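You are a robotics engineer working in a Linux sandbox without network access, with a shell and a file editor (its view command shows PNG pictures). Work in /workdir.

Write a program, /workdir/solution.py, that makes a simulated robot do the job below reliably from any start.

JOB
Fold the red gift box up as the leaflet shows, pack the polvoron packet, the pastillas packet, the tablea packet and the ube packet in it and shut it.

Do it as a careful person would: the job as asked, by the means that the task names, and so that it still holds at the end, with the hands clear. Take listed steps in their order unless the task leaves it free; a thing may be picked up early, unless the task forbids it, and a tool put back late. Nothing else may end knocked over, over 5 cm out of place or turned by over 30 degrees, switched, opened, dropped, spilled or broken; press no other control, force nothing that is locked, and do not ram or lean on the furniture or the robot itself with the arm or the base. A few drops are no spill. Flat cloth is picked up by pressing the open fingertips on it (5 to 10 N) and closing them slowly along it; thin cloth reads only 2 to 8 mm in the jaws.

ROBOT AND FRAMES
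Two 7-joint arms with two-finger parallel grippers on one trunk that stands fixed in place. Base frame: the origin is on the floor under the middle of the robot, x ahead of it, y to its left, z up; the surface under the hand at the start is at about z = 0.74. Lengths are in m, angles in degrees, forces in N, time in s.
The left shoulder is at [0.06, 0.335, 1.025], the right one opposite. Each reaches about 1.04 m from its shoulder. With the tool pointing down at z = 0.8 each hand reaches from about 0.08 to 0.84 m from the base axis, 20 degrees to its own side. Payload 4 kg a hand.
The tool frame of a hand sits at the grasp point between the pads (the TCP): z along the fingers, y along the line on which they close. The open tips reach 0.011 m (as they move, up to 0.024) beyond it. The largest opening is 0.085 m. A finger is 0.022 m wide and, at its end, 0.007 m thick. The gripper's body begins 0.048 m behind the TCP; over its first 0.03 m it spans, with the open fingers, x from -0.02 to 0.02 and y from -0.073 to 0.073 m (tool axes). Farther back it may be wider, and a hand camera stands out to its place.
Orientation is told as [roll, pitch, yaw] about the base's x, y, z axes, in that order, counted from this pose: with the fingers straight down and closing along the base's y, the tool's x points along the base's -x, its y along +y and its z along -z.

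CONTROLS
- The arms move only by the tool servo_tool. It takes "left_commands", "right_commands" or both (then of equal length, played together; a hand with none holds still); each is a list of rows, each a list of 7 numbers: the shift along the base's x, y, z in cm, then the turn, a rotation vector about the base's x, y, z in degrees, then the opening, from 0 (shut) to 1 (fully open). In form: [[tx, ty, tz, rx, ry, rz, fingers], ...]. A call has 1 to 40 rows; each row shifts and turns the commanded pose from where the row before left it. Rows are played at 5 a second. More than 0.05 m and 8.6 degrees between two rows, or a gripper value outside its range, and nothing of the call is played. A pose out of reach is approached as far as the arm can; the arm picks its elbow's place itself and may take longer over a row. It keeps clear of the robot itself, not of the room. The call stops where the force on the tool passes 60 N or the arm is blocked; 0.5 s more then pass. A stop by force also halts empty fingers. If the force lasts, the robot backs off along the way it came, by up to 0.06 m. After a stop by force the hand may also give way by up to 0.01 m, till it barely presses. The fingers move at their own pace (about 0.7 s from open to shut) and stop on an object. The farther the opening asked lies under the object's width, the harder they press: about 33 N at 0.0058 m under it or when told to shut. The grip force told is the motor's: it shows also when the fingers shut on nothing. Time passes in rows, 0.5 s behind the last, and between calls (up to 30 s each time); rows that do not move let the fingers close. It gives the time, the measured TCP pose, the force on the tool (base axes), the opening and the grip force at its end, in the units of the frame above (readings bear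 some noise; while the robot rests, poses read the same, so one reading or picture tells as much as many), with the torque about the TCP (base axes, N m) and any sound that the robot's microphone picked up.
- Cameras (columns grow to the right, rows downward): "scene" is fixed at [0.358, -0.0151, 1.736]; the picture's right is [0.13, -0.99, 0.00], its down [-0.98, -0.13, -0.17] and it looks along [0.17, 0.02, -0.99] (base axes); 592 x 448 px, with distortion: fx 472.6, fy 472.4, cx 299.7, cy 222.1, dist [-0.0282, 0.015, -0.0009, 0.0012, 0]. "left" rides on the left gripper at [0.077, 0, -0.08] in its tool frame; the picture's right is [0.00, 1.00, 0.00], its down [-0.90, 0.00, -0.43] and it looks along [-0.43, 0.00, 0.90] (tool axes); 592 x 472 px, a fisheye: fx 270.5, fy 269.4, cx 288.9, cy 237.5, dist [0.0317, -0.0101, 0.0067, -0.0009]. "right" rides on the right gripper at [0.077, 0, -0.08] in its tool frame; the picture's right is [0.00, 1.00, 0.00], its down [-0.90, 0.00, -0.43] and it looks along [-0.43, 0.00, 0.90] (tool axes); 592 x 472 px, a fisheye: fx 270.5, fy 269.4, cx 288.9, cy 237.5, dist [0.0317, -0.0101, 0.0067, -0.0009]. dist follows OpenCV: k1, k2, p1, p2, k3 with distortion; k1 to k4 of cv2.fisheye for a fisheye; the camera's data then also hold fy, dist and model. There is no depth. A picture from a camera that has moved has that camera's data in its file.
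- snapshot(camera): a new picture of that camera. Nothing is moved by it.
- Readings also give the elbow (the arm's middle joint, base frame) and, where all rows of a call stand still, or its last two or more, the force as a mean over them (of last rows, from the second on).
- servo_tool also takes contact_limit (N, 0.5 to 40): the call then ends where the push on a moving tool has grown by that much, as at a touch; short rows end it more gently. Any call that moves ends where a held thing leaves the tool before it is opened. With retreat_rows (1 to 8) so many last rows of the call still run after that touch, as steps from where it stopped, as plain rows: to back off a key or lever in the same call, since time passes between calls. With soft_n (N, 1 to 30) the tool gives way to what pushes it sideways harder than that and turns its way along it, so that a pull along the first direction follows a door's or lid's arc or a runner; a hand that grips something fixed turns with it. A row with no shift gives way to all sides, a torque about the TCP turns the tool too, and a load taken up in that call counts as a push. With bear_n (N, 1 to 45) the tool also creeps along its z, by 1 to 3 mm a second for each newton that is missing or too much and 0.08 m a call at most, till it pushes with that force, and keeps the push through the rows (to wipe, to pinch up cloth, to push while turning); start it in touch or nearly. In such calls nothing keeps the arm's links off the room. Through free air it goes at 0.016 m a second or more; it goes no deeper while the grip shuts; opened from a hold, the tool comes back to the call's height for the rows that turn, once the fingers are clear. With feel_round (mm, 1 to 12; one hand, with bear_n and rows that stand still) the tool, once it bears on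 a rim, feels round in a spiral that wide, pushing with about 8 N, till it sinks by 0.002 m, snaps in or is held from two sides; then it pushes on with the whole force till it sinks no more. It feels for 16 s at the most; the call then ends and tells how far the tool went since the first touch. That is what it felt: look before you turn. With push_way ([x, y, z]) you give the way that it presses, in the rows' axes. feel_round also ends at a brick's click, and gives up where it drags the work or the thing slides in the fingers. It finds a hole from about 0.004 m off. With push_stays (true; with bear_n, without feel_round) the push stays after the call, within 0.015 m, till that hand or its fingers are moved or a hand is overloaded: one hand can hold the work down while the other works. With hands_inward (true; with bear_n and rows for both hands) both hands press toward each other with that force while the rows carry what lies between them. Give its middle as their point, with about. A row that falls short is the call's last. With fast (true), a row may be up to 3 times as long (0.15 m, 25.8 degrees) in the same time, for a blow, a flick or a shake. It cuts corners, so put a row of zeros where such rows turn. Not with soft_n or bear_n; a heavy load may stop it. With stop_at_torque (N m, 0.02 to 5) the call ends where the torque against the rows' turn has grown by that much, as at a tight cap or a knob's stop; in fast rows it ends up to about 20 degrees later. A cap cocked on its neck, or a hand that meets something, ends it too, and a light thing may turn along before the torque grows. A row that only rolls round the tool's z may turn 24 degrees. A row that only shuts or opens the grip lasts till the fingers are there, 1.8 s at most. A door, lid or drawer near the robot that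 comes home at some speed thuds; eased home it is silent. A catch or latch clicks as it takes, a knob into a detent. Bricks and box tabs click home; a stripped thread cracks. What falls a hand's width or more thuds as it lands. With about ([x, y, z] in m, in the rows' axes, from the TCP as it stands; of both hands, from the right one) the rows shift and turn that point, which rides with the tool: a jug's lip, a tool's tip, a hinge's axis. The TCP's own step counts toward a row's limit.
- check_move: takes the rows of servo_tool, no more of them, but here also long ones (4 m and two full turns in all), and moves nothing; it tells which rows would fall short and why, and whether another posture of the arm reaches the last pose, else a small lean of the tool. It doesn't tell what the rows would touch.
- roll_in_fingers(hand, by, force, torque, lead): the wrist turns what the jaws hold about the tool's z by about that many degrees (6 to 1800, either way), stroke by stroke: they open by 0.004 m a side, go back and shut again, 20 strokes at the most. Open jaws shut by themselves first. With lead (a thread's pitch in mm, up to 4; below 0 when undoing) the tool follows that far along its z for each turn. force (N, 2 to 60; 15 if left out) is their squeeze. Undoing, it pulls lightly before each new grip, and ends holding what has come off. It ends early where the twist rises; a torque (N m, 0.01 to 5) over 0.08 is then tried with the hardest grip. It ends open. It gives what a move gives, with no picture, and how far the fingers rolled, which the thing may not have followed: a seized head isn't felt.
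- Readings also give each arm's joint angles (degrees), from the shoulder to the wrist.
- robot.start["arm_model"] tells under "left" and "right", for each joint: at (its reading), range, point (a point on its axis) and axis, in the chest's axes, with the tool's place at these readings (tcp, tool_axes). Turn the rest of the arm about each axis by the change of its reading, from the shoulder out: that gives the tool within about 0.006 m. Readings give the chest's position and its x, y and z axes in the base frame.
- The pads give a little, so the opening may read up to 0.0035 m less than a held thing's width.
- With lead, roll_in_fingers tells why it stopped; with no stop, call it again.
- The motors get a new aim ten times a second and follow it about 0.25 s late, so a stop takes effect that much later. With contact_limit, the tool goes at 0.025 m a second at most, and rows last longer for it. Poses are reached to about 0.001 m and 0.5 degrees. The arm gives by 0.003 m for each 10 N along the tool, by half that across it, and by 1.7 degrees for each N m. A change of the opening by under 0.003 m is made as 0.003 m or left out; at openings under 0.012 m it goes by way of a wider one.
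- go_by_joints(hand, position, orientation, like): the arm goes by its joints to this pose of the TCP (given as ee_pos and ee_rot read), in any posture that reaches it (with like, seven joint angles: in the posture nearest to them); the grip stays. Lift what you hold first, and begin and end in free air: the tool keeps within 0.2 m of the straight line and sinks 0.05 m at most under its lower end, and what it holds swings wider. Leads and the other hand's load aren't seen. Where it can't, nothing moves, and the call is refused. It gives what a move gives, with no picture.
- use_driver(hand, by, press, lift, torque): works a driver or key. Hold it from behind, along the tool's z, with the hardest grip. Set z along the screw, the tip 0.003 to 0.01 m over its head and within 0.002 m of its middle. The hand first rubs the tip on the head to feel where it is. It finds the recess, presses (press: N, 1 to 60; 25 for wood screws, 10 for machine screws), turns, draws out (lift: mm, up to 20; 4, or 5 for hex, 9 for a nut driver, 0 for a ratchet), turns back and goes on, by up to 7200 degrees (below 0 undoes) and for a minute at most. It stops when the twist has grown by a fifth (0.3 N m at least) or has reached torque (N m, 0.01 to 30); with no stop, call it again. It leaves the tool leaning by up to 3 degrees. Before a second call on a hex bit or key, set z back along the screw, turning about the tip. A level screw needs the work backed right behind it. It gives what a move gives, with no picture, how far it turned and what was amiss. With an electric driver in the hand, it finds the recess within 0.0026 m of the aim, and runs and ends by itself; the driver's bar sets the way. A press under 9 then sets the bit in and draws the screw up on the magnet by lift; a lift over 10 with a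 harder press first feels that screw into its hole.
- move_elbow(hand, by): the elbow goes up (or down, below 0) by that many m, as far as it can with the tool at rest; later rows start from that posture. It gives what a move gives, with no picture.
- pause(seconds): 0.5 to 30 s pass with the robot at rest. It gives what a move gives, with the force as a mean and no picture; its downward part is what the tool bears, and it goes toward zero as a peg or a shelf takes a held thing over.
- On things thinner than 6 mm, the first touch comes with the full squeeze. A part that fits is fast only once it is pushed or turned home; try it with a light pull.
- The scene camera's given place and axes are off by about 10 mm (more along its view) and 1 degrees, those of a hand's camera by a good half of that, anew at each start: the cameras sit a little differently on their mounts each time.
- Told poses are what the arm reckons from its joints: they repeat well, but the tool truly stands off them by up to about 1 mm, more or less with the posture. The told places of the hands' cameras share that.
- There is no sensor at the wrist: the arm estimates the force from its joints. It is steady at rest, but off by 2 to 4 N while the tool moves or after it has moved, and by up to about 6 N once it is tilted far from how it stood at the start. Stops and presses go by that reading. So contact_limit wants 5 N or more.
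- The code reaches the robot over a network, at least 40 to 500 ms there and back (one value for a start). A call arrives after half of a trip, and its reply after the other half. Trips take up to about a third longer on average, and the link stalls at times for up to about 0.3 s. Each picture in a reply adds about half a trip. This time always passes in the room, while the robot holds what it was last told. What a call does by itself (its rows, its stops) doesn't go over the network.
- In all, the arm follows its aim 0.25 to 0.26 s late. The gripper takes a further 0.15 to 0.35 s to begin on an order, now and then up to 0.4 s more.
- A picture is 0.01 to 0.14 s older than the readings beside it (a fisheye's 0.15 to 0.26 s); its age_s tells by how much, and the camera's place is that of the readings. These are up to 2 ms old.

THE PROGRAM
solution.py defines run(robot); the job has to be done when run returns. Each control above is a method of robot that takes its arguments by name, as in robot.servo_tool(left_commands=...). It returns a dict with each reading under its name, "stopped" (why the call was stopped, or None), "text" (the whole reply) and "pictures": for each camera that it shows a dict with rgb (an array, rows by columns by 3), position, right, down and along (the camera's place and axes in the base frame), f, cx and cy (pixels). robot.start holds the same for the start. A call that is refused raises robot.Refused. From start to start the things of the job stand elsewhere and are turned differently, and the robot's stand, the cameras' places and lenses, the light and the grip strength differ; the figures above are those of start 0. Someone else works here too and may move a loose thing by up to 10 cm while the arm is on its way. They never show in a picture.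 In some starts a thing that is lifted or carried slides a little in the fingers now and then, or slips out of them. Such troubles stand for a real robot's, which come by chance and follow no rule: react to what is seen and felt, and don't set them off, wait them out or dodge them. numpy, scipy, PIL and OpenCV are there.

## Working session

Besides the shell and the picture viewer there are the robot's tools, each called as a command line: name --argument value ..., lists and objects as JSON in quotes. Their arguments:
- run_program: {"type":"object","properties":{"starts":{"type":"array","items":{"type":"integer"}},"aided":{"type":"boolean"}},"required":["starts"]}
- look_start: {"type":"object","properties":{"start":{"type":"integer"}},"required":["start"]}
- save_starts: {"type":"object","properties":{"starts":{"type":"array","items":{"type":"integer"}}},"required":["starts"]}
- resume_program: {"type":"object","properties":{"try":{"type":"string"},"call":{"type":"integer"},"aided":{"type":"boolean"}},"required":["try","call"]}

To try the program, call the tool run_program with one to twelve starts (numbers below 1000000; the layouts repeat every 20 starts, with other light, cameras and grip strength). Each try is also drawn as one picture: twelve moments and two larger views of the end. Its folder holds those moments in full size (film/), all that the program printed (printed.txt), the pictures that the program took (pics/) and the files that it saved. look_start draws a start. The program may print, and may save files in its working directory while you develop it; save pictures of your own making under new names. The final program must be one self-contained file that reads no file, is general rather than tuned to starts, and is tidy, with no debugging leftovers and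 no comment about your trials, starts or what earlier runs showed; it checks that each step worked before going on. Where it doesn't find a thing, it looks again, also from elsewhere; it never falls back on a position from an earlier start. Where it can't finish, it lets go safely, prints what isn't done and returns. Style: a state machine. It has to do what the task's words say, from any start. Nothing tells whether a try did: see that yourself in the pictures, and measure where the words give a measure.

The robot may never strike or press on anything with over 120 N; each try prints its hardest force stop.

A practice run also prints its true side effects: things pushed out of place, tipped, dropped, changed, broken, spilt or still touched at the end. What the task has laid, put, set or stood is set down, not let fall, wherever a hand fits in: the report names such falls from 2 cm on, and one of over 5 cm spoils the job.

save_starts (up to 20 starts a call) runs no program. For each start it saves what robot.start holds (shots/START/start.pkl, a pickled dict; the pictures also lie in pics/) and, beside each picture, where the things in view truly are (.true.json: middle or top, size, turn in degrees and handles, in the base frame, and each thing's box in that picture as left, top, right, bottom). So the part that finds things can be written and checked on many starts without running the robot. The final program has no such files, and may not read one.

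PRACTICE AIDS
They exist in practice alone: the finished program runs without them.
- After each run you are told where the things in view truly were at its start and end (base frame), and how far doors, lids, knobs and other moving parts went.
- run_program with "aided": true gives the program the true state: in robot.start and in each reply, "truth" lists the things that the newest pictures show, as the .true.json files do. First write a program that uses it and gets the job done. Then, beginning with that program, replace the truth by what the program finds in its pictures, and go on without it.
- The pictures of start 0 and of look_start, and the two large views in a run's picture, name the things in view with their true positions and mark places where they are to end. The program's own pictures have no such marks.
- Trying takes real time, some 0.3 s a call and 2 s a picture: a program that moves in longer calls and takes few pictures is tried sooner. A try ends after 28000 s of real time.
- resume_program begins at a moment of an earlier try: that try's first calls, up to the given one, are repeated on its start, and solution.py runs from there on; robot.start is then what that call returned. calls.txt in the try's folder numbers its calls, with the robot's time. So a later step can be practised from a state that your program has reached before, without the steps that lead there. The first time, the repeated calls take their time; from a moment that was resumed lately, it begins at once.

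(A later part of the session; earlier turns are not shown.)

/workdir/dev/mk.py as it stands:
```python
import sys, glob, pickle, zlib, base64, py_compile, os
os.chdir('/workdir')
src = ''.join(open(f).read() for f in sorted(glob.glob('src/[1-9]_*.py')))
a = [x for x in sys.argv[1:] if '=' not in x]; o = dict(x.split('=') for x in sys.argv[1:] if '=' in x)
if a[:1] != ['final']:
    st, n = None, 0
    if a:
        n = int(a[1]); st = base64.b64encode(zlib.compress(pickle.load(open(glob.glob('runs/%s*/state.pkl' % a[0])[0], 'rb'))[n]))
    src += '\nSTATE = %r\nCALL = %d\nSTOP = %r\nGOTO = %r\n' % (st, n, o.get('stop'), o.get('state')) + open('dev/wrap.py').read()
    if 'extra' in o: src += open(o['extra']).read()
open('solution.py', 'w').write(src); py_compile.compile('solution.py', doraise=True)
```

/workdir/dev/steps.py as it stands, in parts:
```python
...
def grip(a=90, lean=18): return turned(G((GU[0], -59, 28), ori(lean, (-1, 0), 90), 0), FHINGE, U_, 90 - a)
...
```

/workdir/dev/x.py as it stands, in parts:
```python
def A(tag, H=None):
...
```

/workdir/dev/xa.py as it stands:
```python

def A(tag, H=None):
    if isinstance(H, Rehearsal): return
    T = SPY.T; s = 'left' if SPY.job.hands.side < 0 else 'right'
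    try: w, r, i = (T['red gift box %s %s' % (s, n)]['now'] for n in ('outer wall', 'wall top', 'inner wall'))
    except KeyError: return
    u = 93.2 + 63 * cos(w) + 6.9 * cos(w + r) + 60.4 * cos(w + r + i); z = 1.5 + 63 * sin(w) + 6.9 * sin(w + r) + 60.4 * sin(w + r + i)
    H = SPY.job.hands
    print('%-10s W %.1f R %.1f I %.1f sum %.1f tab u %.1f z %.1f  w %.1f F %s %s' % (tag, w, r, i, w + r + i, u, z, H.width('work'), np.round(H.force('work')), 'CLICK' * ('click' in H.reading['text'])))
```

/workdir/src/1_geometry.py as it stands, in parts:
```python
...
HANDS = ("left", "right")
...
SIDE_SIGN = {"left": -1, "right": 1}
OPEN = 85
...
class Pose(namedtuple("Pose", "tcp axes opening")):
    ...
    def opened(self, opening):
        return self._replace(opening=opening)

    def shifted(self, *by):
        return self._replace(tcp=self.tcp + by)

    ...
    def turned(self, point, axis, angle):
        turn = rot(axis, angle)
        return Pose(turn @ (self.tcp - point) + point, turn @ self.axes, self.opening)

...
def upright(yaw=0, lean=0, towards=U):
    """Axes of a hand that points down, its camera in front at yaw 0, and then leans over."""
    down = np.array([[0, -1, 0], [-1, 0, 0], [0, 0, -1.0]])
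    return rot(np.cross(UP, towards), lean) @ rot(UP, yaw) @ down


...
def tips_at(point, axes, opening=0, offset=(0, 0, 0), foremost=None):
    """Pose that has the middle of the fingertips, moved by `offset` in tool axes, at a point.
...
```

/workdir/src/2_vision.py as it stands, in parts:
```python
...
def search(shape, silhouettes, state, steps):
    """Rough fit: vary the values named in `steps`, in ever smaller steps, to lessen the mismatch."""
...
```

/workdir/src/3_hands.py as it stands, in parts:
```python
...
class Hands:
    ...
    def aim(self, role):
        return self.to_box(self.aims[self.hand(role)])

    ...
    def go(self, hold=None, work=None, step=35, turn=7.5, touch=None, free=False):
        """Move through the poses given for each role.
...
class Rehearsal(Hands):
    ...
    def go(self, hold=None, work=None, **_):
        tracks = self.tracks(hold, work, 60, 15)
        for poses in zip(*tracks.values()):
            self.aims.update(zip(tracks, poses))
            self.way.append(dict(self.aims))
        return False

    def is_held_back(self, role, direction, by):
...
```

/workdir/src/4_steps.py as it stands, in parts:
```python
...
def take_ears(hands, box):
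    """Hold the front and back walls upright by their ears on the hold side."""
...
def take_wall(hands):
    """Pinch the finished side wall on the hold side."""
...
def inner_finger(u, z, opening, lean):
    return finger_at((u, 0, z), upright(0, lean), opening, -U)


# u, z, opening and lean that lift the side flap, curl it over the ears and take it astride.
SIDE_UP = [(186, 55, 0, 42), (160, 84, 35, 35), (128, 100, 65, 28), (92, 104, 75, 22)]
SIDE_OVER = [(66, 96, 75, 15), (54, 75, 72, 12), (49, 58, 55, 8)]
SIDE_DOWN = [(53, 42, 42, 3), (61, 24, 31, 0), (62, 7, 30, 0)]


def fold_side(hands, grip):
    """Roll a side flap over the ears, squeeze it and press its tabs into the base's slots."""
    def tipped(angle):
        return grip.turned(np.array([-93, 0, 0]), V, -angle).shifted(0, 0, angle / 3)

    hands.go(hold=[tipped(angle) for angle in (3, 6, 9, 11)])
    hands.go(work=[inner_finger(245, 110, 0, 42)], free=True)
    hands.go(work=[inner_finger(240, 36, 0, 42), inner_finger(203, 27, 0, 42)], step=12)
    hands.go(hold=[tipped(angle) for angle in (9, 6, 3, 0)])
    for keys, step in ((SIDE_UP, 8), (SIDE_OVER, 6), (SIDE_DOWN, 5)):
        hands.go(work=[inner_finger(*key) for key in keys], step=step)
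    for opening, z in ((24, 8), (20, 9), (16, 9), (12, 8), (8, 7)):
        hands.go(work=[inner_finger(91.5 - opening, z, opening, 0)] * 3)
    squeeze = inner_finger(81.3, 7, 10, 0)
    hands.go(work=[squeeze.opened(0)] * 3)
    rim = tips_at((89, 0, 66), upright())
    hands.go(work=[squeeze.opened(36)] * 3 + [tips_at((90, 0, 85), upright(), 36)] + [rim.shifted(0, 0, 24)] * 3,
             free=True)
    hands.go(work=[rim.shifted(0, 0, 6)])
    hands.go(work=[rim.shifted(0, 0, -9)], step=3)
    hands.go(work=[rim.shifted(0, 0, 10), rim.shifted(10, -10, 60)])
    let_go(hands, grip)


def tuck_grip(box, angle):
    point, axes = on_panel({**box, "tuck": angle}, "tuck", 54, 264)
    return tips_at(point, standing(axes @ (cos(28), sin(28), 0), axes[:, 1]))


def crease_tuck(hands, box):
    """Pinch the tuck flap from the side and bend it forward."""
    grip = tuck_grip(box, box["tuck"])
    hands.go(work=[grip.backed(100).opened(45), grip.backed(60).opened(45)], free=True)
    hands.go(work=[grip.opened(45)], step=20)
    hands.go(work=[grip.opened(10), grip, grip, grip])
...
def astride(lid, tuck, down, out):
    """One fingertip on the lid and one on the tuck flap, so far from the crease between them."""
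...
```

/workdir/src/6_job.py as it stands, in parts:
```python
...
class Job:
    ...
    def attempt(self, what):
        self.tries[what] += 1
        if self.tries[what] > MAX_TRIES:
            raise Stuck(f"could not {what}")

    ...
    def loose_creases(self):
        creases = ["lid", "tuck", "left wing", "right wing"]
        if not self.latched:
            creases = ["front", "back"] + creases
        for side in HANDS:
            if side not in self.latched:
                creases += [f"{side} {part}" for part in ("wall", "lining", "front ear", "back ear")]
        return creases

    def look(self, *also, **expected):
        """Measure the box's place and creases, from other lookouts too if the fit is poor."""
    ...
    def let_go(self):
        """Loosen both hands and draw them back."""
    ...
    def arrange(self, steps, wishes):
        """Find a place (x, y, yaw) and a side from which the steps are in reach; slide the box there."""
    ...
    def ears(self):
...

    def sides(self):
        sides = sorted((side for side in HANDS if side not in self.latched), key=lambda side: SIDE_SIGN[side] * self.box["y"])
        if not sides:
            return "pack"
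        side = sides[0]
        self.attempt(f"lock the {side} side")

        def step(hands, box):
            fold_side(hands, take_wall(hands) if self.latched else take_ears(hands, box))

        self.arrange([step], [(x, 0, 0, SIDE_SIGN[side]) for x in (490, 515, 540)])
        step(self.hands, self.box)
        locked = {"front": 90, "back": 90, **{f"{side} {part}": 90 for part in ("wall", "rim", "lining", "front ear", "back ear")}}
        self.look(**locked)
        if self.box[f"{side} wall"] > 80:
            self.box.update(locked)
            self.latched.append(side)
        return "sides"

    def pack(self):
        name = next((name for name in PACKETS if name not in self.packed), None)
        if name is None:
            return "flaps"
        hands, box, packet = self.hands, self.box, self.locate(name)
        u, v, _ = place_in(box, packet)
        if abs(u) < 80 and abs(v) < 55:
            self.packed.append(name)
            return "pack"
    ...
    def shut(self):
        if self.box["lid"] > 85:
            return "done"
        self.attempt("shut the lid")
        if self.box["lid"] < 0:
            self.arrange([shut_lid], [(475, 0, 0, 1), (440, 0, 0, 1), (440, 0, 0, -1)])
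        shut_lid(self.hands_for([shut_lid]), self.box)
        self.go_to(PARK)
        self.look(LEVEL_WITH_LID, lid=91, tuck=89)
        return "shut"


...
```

resume_program --try "056_start10" --call 184 --aided true

```text
start 10: the program ran to its end; ended at 405 s after 15 calls; force stops 0; side effects: none; picture: runs/062_start10/film.png
truly, at the start (base frame, m): red gift box middle [0.417, -0.008, 0.741], turned -120.0 degrees; polvoron packet middle [0.422, 0.264, 0.751], turned -91.0 degrees; red gift box inside top [0.421, -0.01, 0.743], turned -120.0 degrees; pastillas packet middle [0.534, 0.246, 0.75], turned -105.0 degrees; tablea packet middle [0.388, -0.314, 0.752], turned -80.0 degrees; ube packet middle [0.511, -0.325, 0.749], turned -77.0 degrees; red gift box left inner wall middle [0.515, 0.16, 0.741], turned to 0.0 degrees (shut 90.0, open 0.0); red gift box left wall top middle [0.498, 0.13, 0.741], turned to 0.0 degrees (shut 90.0, open 0.0); red gift box left outer wall middle [0.48, 0.1, 0.741], turned to -0.0 degrees (shut 90.0, open 0.0); red gift box left back ear middle [0.553, 0.048, 0.741], turned to 0.0 degrees (shut 90.0, open 0.0); red gift box left front ear middle [0.399, 0.138, 0.741], turned to -0.0 degrees (shut 90.0, open 0.0); red gift box left lid wing middle [0.626, -0.008, 0.741], turned to 0.0 degrees (shut 90.0, open 0.0); red gift box back wall middle [0.495, -0.053, 0.741], turned to -0.0 degrees (shut 90.0, open 0.0); red gift box front wall middle [0.339, 0.038, 0.741], turned to 0.0 degrees (shut 90.0, open 0.0); red gift box right lid wing middle [0.52, -0.19, 0.741], turned to 0.0 degrees (shut 90.0, open 0.0); red gift box lid middle [0.572, -0.098, 0.741], turned to -0.0 degrees (shut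 90.0, open 0.0)
truly, at the end (base frame, m): red gift box middle [0.488, -0.024, 0.741], turned -90.0 degrees; polvoron packet middle [0.422, 0.264, 0.751], turned -91.0 degrees; red gift box inside top [0.492, -0.024, 0.743], turned -90.0 degrees; pastillas packet middle [0.534, 0.246, 0.75], turned -105.0 degrees; tablea packet middle [0.388, -0.314, 0.752], turned -80.0 degrees; ube packet middle [0.511, -0.325, 0.749], turned -77.0 degrees; red gift box left lid wing middle [0.566, 0.081, 0.86], turned to -0.6 degrees (shut 90.0, open 0.0); red gift box right wall top middle [0.488, -0.114, 0.805], turned to 87.6 degrees (shut 90.0, open 0.0); red gift box right lid wing middle [0.567, -0.129, 0.859], turned to -1.3 degrees (shut 90.0, open 0.0); red gift box left wall top middle [0.488, 0.066, 0.805], turned to 84.8 degrees (shut 90.0, open 0.0); red gift box tuck flap middle [0.593, -0.024, 0.94], turned to -0.0 degrees (shut 90.0, open 0.0); red gift box lid middle [0.566, -0.024, 0.859], turned to -17.5 degrees (shut 90.0, open 0.0); red gift box right front ear middle [0.455, -0.114, 0.772], turned to 89.5 degrees (shut 90.0, open 0.0); red gift box right inner wall middle [0.488, -0.111, 0.774], turned to 91.7 degrees (shut 90.0, open 0.0); red gift box right outer wall middle [0.488, -0.118, 0.773], turned to 89.6 degrees (shut 90.0, open 0.0); red gift box right back ear middle [0.521, -0.114, 0.772], turned to 89.5 degrees (shut 90.0, open 0.0)
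truly, parts that move: red gift box left inner wall turns from 90 (shut) to 0 (open) degrees: 0 at the start, 0 to 110.3 on the way, 95 at the end; red gift box left wall top turns from 90 (shut) to 0 (open) degrees: 0 at the start, 0 to 97.5 on the way, 84.8 at the end; red gift box left outer wall turns from 90 (shut) to 0 (open) degrees: -0 at the start, -0 to 90.4 on the way, 90.4 at the end; red gift box left back ear turns from 90 (shut) to 0 (open) degrees: 0 at the start, 0 to 90 on the way, 90 at the end; red gift box left front ear turns from 90 (shut) to 0 (open) degrees: -0 at the start, -0 to 90 on the way, 90 at the end; red gift box left lid wing turns from 90 (shut) to 0 (open) degrees: 0 at the start, -0.6 to 0 on the way, -0.6 at the end; red gift box back wall turns from 90 (shut) to 0 (open) degrees: -0 at the start, -0 to 89.2 on the way, 89.1 at the end; red gift box front wall turns from 90 (shut) to 0 (open) degrees: 0 at the start, 0 to 89.3 on the way, 89.3 at the end
down0      W 90.1 R 69.8 I 110.3 sum 270.2 tab u 86.8 z 6.5  w 9.2 F [-0. -1.  2.] 
   tcp [89.370544   -0.45781615 33.69962285]
down3      W 90.1 R 69.9 I 110.2 sum 270.2 tab u 86.8 z 6.5  w 9.2 F [ 1. -1.  9.] 
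   tcp [89.27054467 -0.45818345 33.69962285]
down6      W 90.2 R 70.0 I 110.1 sum 270.3 tab u 86.8 z 6.4  w 9.2 F [ 2. -3. 13.] 
   tcp [89.17054535 -0.45855074 33.69962285]
down9      W 90.2 R 70.2 I 109.9 sum 270.3 tab u 86.8 z 6.4  w 9.2 F [ 3. -5. 19.] 
   tcp [88.9701794  -0.359286   33.59962285]
down12     W 90.3 R 70.6 I 109.5 sum 270.4 tab u 86.8 z 6.4  w 9.2 F [ 4. -5. 24.] 
   tcp [88.87018008 -0.35965329 33.49962285]
down12     W 90.3 R 71.1 I 109.0 sum 270.4 tab u 86.8 z 6.3  w 9.2 F [ 4. -5. 24.] 
   tcp [88.86981278 -0.25965397 33.39962285]
down15     W 90.3 R 71.8 I 108.4 sum 270.5 tab u 86.8 z 6.2  w 9.2 F [ 5. -7. 30.] 
   tcp [88.76981346 -0.26002126 33.29962285]
down18     W 90.3 R 73.2 I 107.0 sum 270.5 tab u 86.8 z 6.1  w 9.2 F [ 6. -8. 35.] 
   tcp [88.76944616 -0.16002194 33.09962285]
back       W 90.0 R 73.9 I 106.4 sum 270.3 tab u 86.9 z 6.0  w 9.2 F [-2.  0.  1.] 
open       W 89.7 R 75.2 I 104.0 sum 268.9 tab u 85.7 z 5.9  w 0.0 F [-2. -1. -2.] 
press5     W 90.4 R 81.4 I 97.9 sum 269.7 tab u 85.6 z 5.1  w 0.0 F [ 0. -2. 12.] CLICK
press9     W 90.4 R 85.4 I 95.0 sum 270.8 tab u 86.7 z 4.6  w 0.0 F [ 0. -3. 18.] 
Not finished: dev; stopped at the step 'sides'.
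```

```bash
cd /workdir; python3 - <<'E'
p='src/4_steps.py'; s=open(p).read()
a=s.index("# u, z, opening and lean that lift the side flap"); b=s.index("def tuck_grip")
s=s[:a]+'''# u, z, opening and lean that lift the side flap, curl it over the ears and take it astride.
SIDE_UP = [(186, 55, 0, 42), (160, 84, 35, 35), (128, 100, 65, 28), (92, 104, 75, 22)]
SIDE_OVER = [(66, 96, 75, 15), (54, 75, 72, 12), (49, 58, 55, 8)]
SIDE_AGAIN = [(100, 130, OPEN, 42), (80, 90, OPEN, 42), (52, 94, OPEN, 36), (25, 88, OPEN, 25), (49, 58, 55, 8)]
SIDE_DOWN = [(53, 42, 42, 3), (61, 24, 31, 0), (62, 7, 30, 0)]


def curl_side(hands, grip):
    """Tip the box to get a finger under a flat side flap, and roll the flap over the ears."""
    def tipped(angle):
        return grip.turned(np.array([-93, 0, 0]), V, -angle).shifted(0, 0, angle / 3)

    hands.go(hold=[tipped(angle) for angle in (3, 6, 9, 11)])
    hands.go(work=[inner_finger(245, 110, 0, 42)], free=True)
    hands.go(work=[inner_finger(240, 36, 0, 42), inner_finger(203, 27, 0, 42)], step=12)
    hands.go(hold=[tipped(angle) for angle in (9, 6, 3, 0)])
    hands.go(work=[inner_finger(*key) for key in SIDE_UP], step=8)
    hands.go(work=[inner_finger(*key) for key in SIDE_OVER], step=6)


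def gather_side(hands):
    """Take a flap that is curled already between the open fingers."""
    hands.go(work=[inner_finger(*SIDE_AGAIN[0])] * 3, free=True)
    hands.go(work=[inner_finger(*key) for key in SIDE_AGAIN[1:]], step=6)


def seat_tabs(hands):
    """Squeeze the lining against its wall, work its tabs into the slots and press them home."""
    hands.go(work=[inner_finger(*key) for key in SIDE_DOWN], step=5)
    for opening, z in ((24, 8), (20, 9), (16, 9), (12, 9), (7, 9)):
        hands.go(work=[inner_finger(min(91.5 - opening, 83), z, opening, 0)] * 3)
    squeeze = hands.aim("work")
    hands.go(work=[squeeze.shifted(0, 0, -16)] * 18 + [squeeze], step=4)
    rim = tips_at((89, 0, 66), upright())
    hands.go(work=[squeeze.opened(36)] * 3 + [tips_at((90, 0, 85), upright(), 36)] + [rim.shifted(0, 0, 24)] * 3,
             free=True)
    hands.go(work=[rim.shifted(0, 0, 6)])
    hands.go(work=[rim.shifted(0, 0, -11)], step=3)
    hands.go(work=[rim.shifted(0, 0, 10), rim.shifted(10, -10, 60)])


def fold_side(hands, grip, curled):
    """Fold a side flap in and lock it; tell if its tabs have clicked."""
    clicks = hands.clicks
    for again in (curled, True, True):
        if again:
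            gather_side(hands)
        else:
            curl_side(hands, grip)
        seat_tabs(hands)
        if hands.clicks > clicks:
            break
    let_go(hands, grip)
    return hands.clicks > clicks


'''+s[b:]
open(p,'w').write(s)

p='src/3_hands.py'; s=open(p).read()
s=s.replace("""            self.way.append(dict(self.aims))
        return False""","""            self.way.append(dict(self.aims))
        self.clicks += 1
        return False""")
open(p,'w').write(s)

p='src/6_job.py'; s=open(p).read()
a=s.index("    def sides(self):"); b=s.index("    def pack(self):")
s=s[:a]+'''    def sides(self):
        sides = sorted((side for side in HANDS if side not in self.latched),
                       key=lambda side: (self.box[f"{side} wall"] < 30, SIDE_SIGN[side] * self.box["y"]))
        if not sides:
            return "pack"
        side = sides[0]
        self.attempt(f"lock the {side} side")

        def step(hands, box):
            return fold_side(hands, take_wall(hands) if self.latched else take_ears(hands, box), box[f"{side} wall"] > 30)

        self.arrange([step], [(x, 0, 0, SIDE_SIGN[side]) for x in (490, 515, 540)])
        if step(self.hands, self.box):
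            self.latched.append(side)
            parts = ("wall", "rim", "lining", "front ear", "back ear")
            self.look(front=90, back=90, **{f"{side} {part}": 90 for part in parts})
        else:
            self.look(**{f"{side} {part}": 55 for part in ("wall", "rim", "lining")})
        return "sides"

'''+s[b:]
s=s.replace('''for part in ("wall", "lining", "front ear", "back ear")]
        return creases''','''for part in ("wall", "lining", "front ear", "back ear")]
        return creases''')
open(p,'w').write(s)
E
cat dev/xa.py > dev/x.py; cat >> dev/x.py <<'E'
_seat = seat_tabs
N = [0]
def seat_tabs(hands):
    if isinstance(hands, Rehearsal): return _seat(hands)
    N[0] += 1; A('before', hands)
    if N[0] in (1, 3):
        hands.go(work=[inner_finger(*key) for key in SIDE_DOWN], step=5)
        for opening, z in ((24, 8),) + (((20, 9), (16, 9), (13, 9)) if N[0] == 3 else ()):
            hands.go(work=[inner_finger(min(91.5 - opening, 83), z, opening, 0)] * 3)
        squeeze = hands.aim("work"); A('part', hands)
        rim = tips_at((89, 0, 66), upright())
        hands.go(work=[squeeze.opened(36)] * 3 + [tips_at((90, 0, 85), upright(), 36)] + [rim.shifted(0, 0, 24)] * 3, free=True); A('open', hands)
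        hands.go(work=[rim.shifted(0, 0, 6)])
        hands.go(work=[rim.shifted(0, 0, -11)], step=3); A('press', hands)
        hands.go(work=[rim.shifted(0, 0, 10), rim.shifted(10, -10, 60)])
    else: _seat(hands)
    A('after', hands)
E
python3 dev/mk.py 056_start10 125 extra=dev/x.py stop=pack
```

```text
(no output)
```

resume_program --try "056_start10" --call 125 --aided true

```text
start 10: the program ran to its end; ended at 453 s after 92 calls; force stops 0; side effects: none; picture: runs/063_start10/film.png
truly, at the start (base frame, m): red gift box middle [0.417, -0.008, 0.741], turned -120.0 degrees; polvoron packet middle [0.422, 0.264, 0.751], turned -91.0 degrees; red gift box inside top [0.421, -0.01, 0.743], turned -120.0 degrees; pastillas packet middle [0.534, 0.246, 0.75], turned -105.0 degrees; tablea packet middle [0.388, -0.314, 0.752], turned -80.0 degrees; ube packet middle [0.511, -0.325, 0.749], turned -77.0 degrees; red gift box left inner wall middle [0.515, 0.16, 0.741], turned to 0.0 degrees (shut 90.0, open 0.0); red gift box left wall top middle [0.498, 0.13, 0.741], turned to 0.0 degrees (shut 90.0, open 0.0); red gift box left outer wall middle [0.48, 0.1, 0.741], turned to -0.0 degrees (shut 90.0, open 0.0); red gift box left back ear middle [0.553, 0.048, 0.741], turned to 0.0 degrees (shut 90.0, open 0.0); red gift box left front ear middle [0.399, 0.138, 0.741], turned to -0.0 degrees (shut 90.0, open 0.0); red gift box left lid wing middle [0.626, -0.008, 0.741], turned to 0.0 degrees (shut 90.0, open 0.0); red gift box back wall middle [0.495, -0.053, 0.741], turned to -0.0 degrees (shut 90.0, open 0.0); red gift box front wall middle [0.339, 0.038, 0.741], turned to 0.0 degrees (shut 90.0, open 0.0); red gift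 box right lid wing middle [0.52, -0.19, 0.741], turned to 0.0 degrees (shut 90.0, open 0.0); red gift box lid middle [0.572, -0.098, 0.741], turned to -0.0 degrees (shut 90.0, open 0.0)
truly, at the end (base frame, m): red gift box middle [0.488, -0.025, 0.741], turned -90.0 degrees; polvoron packet middle [0.422, 0.264, 0.751], turned -91.0 degrees; red gift box inside top [0.492, -0.025, 0.743], turned -90.0 degrees; pastillas packet middle [0.534, 0.246, 0.75], turned -105.0 degrees; tablea packet middle [0.388, -0.314, 0.752], turned -80.0 degrees; ube packet middle [0.511, -0.325, 0.749], turned -77.0 degrees; red gift box right lid wing middle [0.567, -0.13, 0.859], turned to -1.2 degrees (shut 90.0, open 0.0); red gift box left lid wing middle [0.566, 0.08, 0.86], turned to -0.5 degrees (shut 90.0, open 0.0); red gift box right wall top middle [0.488, -0.116, 0.805], turned to 86.9 degrees (shut 90.0, open 0.0); red gift box left wall top middle [0.487, 0.065, 0.805], turned to 87.5 degrees (shut 90.0, open 0.0); red gift box tuck flap middle [0.593, -0.025, 0.94], turned to -0.0 degrees (shut 90.0, open 0.0); red gift box right outer wall middle [0.488, -0.119, 0.773], turned to 89.6 degrees (shut 90.0, open 0.0); red gift box left outer wall middle [0.487, 0.068, 0.773], turned to 89.6 degrees (shut 90.0, open 0.0); red gift box right inner wall middle [0.488, -0.112, 0.774], turned to 92.4 degrees (shut 90.0, open 0.0); red gift box left inner wall middle [0.487, 0.061, 0.774], turned to 91.8 degrees (shut 90.0, open 0.0); red gift box right back ear middle [0.521, -0.115, 0.772], turned to 89.5 degrees (shut 90.0, open 0.0)
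truly, parts that move: red gift box left inner wall turns from 90 (shut) to 0 (open) degrees: 0 at the start, 0 to 110.1 on the way, 91.8 at the end; red gift box left wall top turns from 90 (shut) to 0 (open) degrees: 0 at the start, 0 to 99.1 on the way, 87.5 at the end; red gift box left outer wall turns from 90 (shut) to 0 (open) degrees: -0 at the start, -0 to 90.4 on the way, 89.6 at the end; red gift box left back ear turns from 90 (shut) to 0 (open) degrees: 0 at the start, 0 to 93.1 on the way, 89.5 at the end; red gift box left front ear turns from 90 (shut) to 0 (open) degrees: -0 at the start, -0 to 93.1 on the way, 89.5 at the end; red gift box left lid wing turns from 90 (shut) to 0 (open) degrees: 0 at the start, -0.6 to 0 on the way, -0.5 at the end; red gift box back wall turns from 90 (shut) to 0 (open) degrees: -0 at the start, -0 to 92.3 on the way, 89 at the end; red gift box front wall turns from 90 (shut) to 0 (open) degrees: 0 at the start, 0 to 92.3 on the way, 89.2 at the end
before     W 90.3 R 92.5 I 8.1 sum 190.9 tab u 26.7 z 52.7  w 55.6 F [-0. -1.  2.] 
part       W 89.0 R 86.7 I 78.7 sum 254.4 tab u 71.2 z 6.8  w 24.0 F [ 1. -1.  2.] 
open       W 43.7 R 58.1 I 40.8 sum 142.6 tab u 89.4 z 88.5  w 0.0 F [ 1. -2. -1.] 
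press      W 43.9 R 69.2 I 51.5 sum 164.6 tab u 77.7 z 67.6  w 0.0 F [ 2. -4. 20.] 
after      W 43.9 R 54.3 I 38.9 sum 137.1 tab u 93.4 z 93.1  w 0.0 F [-0. -2. -0.] 
before     W 76.6 R 64.8 I 49.7 sum 191.1 tab u 43.1 z 55.5  w 55.2 F [-0. -2. -0.] 
after      W 90.4 R 88.2 I 91.1 sum 269.7 tab u 85.5 z 4.3  w 0.0 F [-1. -1. -1.] 
before     W 90.4 R 92.4 I 8.5 sum 191.3 tab u 26.6 z 52.3  w 54.8 F [-1.  1.  2.] 
part       W 89.8 R 69.7 I 108.1 sum 267.6 tab u 84.4 z 6.6  w 12.8 F [-3. -2.  0.] 
open       W 89.8 R 69.7 I 108.0 sum 267.5 tab u 84.3 z 6.6  w 0.0 F [-1. -1. -1.] 
press      W 90.1 R 70.0 I 107.6 sum 267.7 tab u 84.2 z 6.5  w 0.0 F [ 1. -5. 23.] 
after      W 90.1 R 69.8 I 107.7 sum 267.6 tab u 84.1 z 6.5  w 0.0 F [-2.  0. -2.] 
before     W 89.8 R 69.7 I 107.5 sum 267.0 tab u 83.8 z 6.6  w 55.2 F [-3.  0.  2.] 
after      W 90.4 R 87.5 I 91.8 sum 269.7 tab u 85.5 z 4.4  w 0.0 F [-2.  0. -2.] 
Not finished: dev stop; stopped at the step 'pack'.
```

```bash
cd /workdir; grep -E "seat_tabs|gather|^==" runs/063_start10/log.txt | cut -c1-170 | sed -n '9,26p;34,60p'
```

```text
157 gather_side:871  R(82 -1 74) F(-1 -1 -1) w55 j100,39,45,122 box(0 -0 0) RBE 88 RFE 88 RI 50 RR 64 RW 77 stopped in row 21 (right hand): the held thing left the tool; 
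158 gather_side:871  L(-90 -2 37) F(2 1 -0) w3 j107,-110,-42,84 R(83 0 74) F(-0 -2 -0) w55 j100,39,45,122 box(0 -0 0)  
159 seat_tabs:876  R(80 0 31) F(-0 -2 2) w30 j97,44,48,116 box(0 -0 0) RI 65 RR 96 RW 90 
160 seat_tabs:878  R(83 -0 32) F(-0 -1 0) w23 j98,44,48,117 box(0 -0 0) RI 83 RR 84 
161 seat_tabs:878  R(85 -0 33) F(1 -1 1) w20 j98,44,48,116 box(0 -1 0) RI 107 RR 70 stopped in row 3 (right hand): the held thing left the tool; the commanded pose is now
162 seat_tabs:878  L(-89 -2 37) F(2 -1 0) w3 j107,-109,-42,84 R(85 -0 33) F(1 -1 1) w20 j98,44,48,116 box(0 -1 0)  
163 seat_tabs:878  R(87 -0 33) F(0 -2 1) w16 j98,44,48,117 box(0 -0 0)  
164 seat_tabs:878  R(89 -0 33) F(-0 -2 2) w12 j98,44,48,117 box(0 -0 0)  
165 seat_tabs:878  R(90 0 34) F(1 -3 -1) w9 j98,44,48,117 box(0 -0 0) RI 110 
166 seat_tabs:880  R(90 -0 33) F(-0 -3 -1) w9 j98,44,48,117 box(1 -0 0) RI 100 RR 81 heard: click, click
167 seat_tabs:882  R(89 0 114) F(-1 -2 -1) w0 j95,37,57,122 box(1 -0 0)  
168 seat_tabs:884  R(89 -0 96) F(0 -2 1) w0 j95,38,56,121 box(1 -0 0)  
169 seat_tabs:885  R(88 -0 90) F(2 -4 20) w0 j96,39,55,120 box(1 -0 0) RBE 90 RFE 90 RI 91 RR 89 
170 seat_tabs:886  R(99 -11 151) F(-1 -1 -1) w0 j95,34,61,124 box(1 -0 0)  
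== 176 sides (488 -26 0.4) err(0.4 0.4 0.4) Lid -18/-18 LFE 85/85 LBE 84/82
188 seat_tabs:1484  L(81 -1 31) F(-2 1 3) w32 j92,45,52,111 box(1 -0 -0) LI 60 LR 99 
189 seat_tabs:1486  L(84 -1 33) F(-0 -0 1) w18 j93,46,51,111 box(-1 -0 -0) LI 96 LR 75 
190 seat_tabs:1486  L(85 -1 33) F(-1 -1 -1) w20 j92,45,52,112 box(-0 -0 -0) LI 90 LR 79 
198 gather_side:870  L(142 -1 108) F(-3 2 0) w85 j109,33,32,145 box(1 -0 -0)  
199 gather_side:871  L(82 0 74) F(-3 0 2) w55 j96,37,46,120 box(-0 -0 -0)  
200 seat_tabs:876  L(80 -0 31) F(-3 -0 -1) w31 j92,41,49,114 box(-0 -0 -0) LI 93 LR 66 
201 seat_tabs:878  L(83 -0 32) F(0 -1 -0) w22 j93,41,49,114 box(-1 -1 -0) LI 95 LR 74 
202 seat_tabs:878  L(85 0 34) F(1 -0 -3) w19 j93,41,50,115 box(-0 -0 -0) LR 76 
203 seat_tabs:878  L(86 -0 34) F(-1 -2 0) w17 j93,41,50,115 box(-0 -1 -0) LI 109 LR 69 stopped in row 3 (left hand): the held thing left the tool; the commanded pose is n
204 seat_tabs:878  L(87 1 33) F(-2 -1 0) w16 j93,41,50,115 R(-90 -16 64) F(0 -1 0) w10 j108,50,41,107 box(1 -0 -0)  
205 seat_tabs:878  L(89 0 33) F(-2 0 0) w12 j93,41,50,115 box(-0 -0 -0)  
206 seat_tabs:878  L(90 0 33) F(-2 -1 0) w9 j93,41,49,115 box(-0 -0 -0)  
207 seat_tabs:880  L(90 0 33) F(-4 -2 0) w9 j93,41,49,115 box(1 -1 -0) LI 102 LR 79 
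208 seat_tabs:882  L(89 0 114) F(-2 -1 -2) w0 j90,36,59,119 box(-0 -0 -0)  
209 seat_tabs:884  L(89 -0 96) F(-1 1 0) w0 j90,36,57,118 box(-0 -0 -0)  
210 seat_tabs:885  L(87 0 90) F(3 -5 20) w0 j90,37,56,118 box(-0 -0 -0) LI 92 LR 88 heard: click, click
211 seat_tabs:886  L(99 -10 150) F(-2 0 -2) w0 j90,33,63,121 box(-0 -0 -0)  
== 215 sides (489 -25 0.3) err(0.5 -0.2 0.3) Lid -18/-18
== 215 pack (489 -25 0.3) err(0.5 -0.2 0.3) Lid -18/-18
== 217 end (489 -25 0.3) err(0.5 -0.2 0.3) Lid -18/-18
```

```bash
cd /workdir; python3 - <<'E'
import re,glob
for d in sorted(glob.glob('runs/05[356]_start*')):
    o=[]
    for l in open(d+'/log.txt'):
        m=re.search(r'stow:\d+ +[LR]\((-?\d+) (-?\d+) (-?\d+)\) .*? w(\d+) .*? (pol|pas|tab|ube)\((-?\d+) (-?\d+) (-?\d+) y(-?\d+) t(\d+)\)',l)
        if m and int(m[3])>90 and int(m[4])>10:
            o.append('%s(%d %d %d y%s t%s)'%(m[5],int(m[6])-int(m[1]),int(m[7])-int(m[2]),int(m[8])-int(m[3]),m[9],m[10]))
    print(d[5:],' '.join(o))
E
grep -E "stow|push_back" runs/056_start10/log.txt | cut -c1-150 | head -14
```

```text
053_start2 pol(-1 0 -21 y-90 t0) pas(-1 0 -22 y-90 t0) tab(1 0 -20 y0 t0) ube(0 -1 -24 y0 t0)
053_start3 pol(0 1 -21 y-87 t0) pas(0 0 -22 y-90 t0) tab(-1 -2 -20 y0 t0) ube(0 0 -23 y0 t0)
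053_start4 
053_start5 pol(-1 0 -20 y-91 t0) pas(0 0 -22 y-91 t0) tab(0 -1 -20 y-1 t0) ube(-1 -2 -23 y-1 t0)
055_start1 pol(1 0 -20 y-92 t0) pas(0 0 -22 y-92 t0) tab(0 -1 -23 y-3 t2) ube(0 -1 -23 y-2 t0)
055_start4 pol(1 0 -20 y-90 t0) pas(-2 -1 -21 y-89 t0)
055_start6 pol(0 0 -21 y-90 t0) pas(-2 0 -22 y-90 t0) tab(1 -1 -20 y0 t0) ube(0 -1 -24 y0 t0)
055_start7 pol(1 0 -21 y-90 t0) pas(0 0 -23 y-91 t0) tab(-1 -1 -21 y0 t0) ube(0 0 -24 y0 t0)
055_start8 pol(1 -1 -21 y-90 t0) pas(-1 0 -22 y-90 t0) tab(0 0 -21 y-1 t0) ube(0 0 -23 y0 t0)
055_start9 pol(0 -1 -21 y-91 t0) pas(0 0 -22 y-91 t0) tab(0 -1 -21 y-1 t0) ube(0 0 -23 y-1 t0)
056_start10 pol(-1 0 -21 y-89 t0) pas(-2 -1 -23 y-90 t0) tab(0 0 -21 y0 t0) ube(0 -1 -23 y0 t0)
056_start11 pol(0 1 -20 y-88 t0) pas(-3 0 -22 y-89 t0) tab(0 0 -19 y1 t0) ube(0 0 -25 y1 t0)
056_start12 pol(1 -1 -20 y-89 t0) pas(1 0 -23 y-90 t0) tab(0 0 -21 y0 t0) ube(1 1 -24 y0 t0)
056_start13 pol(0 -1 -21 y-89 t0) pas(0 0 -21 y-89 t0) tab(-1 -2 -19 y1 t0) ube(-1 -1 -23 y1 t0)
056_start14 pol(0 1 -21 y-89 t0) pas(0 2 -22 y-89 t0) tab(0 -2 -20 y1 t0) ube(0 -2 -23 y1 t0)
200 stow:1018  L(35 0 106) F(-2 0 0) w40 j84,21,56,37 box(0 -1 -0) pol(34 0 85 y-89 t0) 
201 stow:1020  L(34 -0 35) F(-2 -1 1) w40 j87,24,47,34 box(0 -1 -0) pol(34 -1 14 y-89 t0) 
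202 stow:1026  L(35 -0 65) F(-2 1 0) w47 j86,23,51,35 box(0 -1 -0)  
203 push_back:1037  L(35 -36 56) F(-2 -2 1) w20 j92,43,55,106 box(0 -1 -0)  
204 push_back:1038  L(34 -34 34) F(0 -0 0) w20 j92,46,53,104 box(0 -1 -0)  
205 push_back:1040  L(35 -1 34) F(-2 0 -0) w20 j86,46,56,109 box(0 1 -0) pol(34 34 14 y-90 t0) 
206 stow:1029  L(35 -1 123) F(-2 0 -1) w20 j82,40,66,113 box(0 1 -0)  
217 stow:1018  L(-35 -0 107) F(-0 -1 -2) w36 j72,22,63,33 box(-0 -1 0) pas(-37 -1 84 y-90 t0) 
218 stow:1020  L(-34 0 36) F(-1 -2 3) w36 j76,25,54,31 box(-0 -1 0) pas(-36 0 13 y-90 t0) 
219 stow:1026  L(-34 1 64) F(-0 -0 -2) w43 j75,24,57,31 box(-0 -1 0)  
220 push_back:1037  L(-34 -32 57) F(-1 -0 1) w20 j80,43,60,105 box(-0 -1 0)  
221 push_back:1038  L(-35 -33 33) F(-2 -0 2) w20 j80,44,58,105 box(-0 -1 0)  
222 push_back:1040  L(-35 2 33) F(-1 -0 -1) w20 j74,44,62,110 box(-0 0 0) LI 109 pas(-36 36 13 y-90 t0) 
223 stow:1029  L(-36 2 123) F(-3 -0 -2) w20 j70,40,72,112 box(-0 0 0)  
```

```bash
cd /workdir; sed -i 's/if self.box\["lid"\] > 85:/if self.box["lid"] > 87:/' src/6_job.py; python3 dev/mk.py
```

```text
(no output)
```

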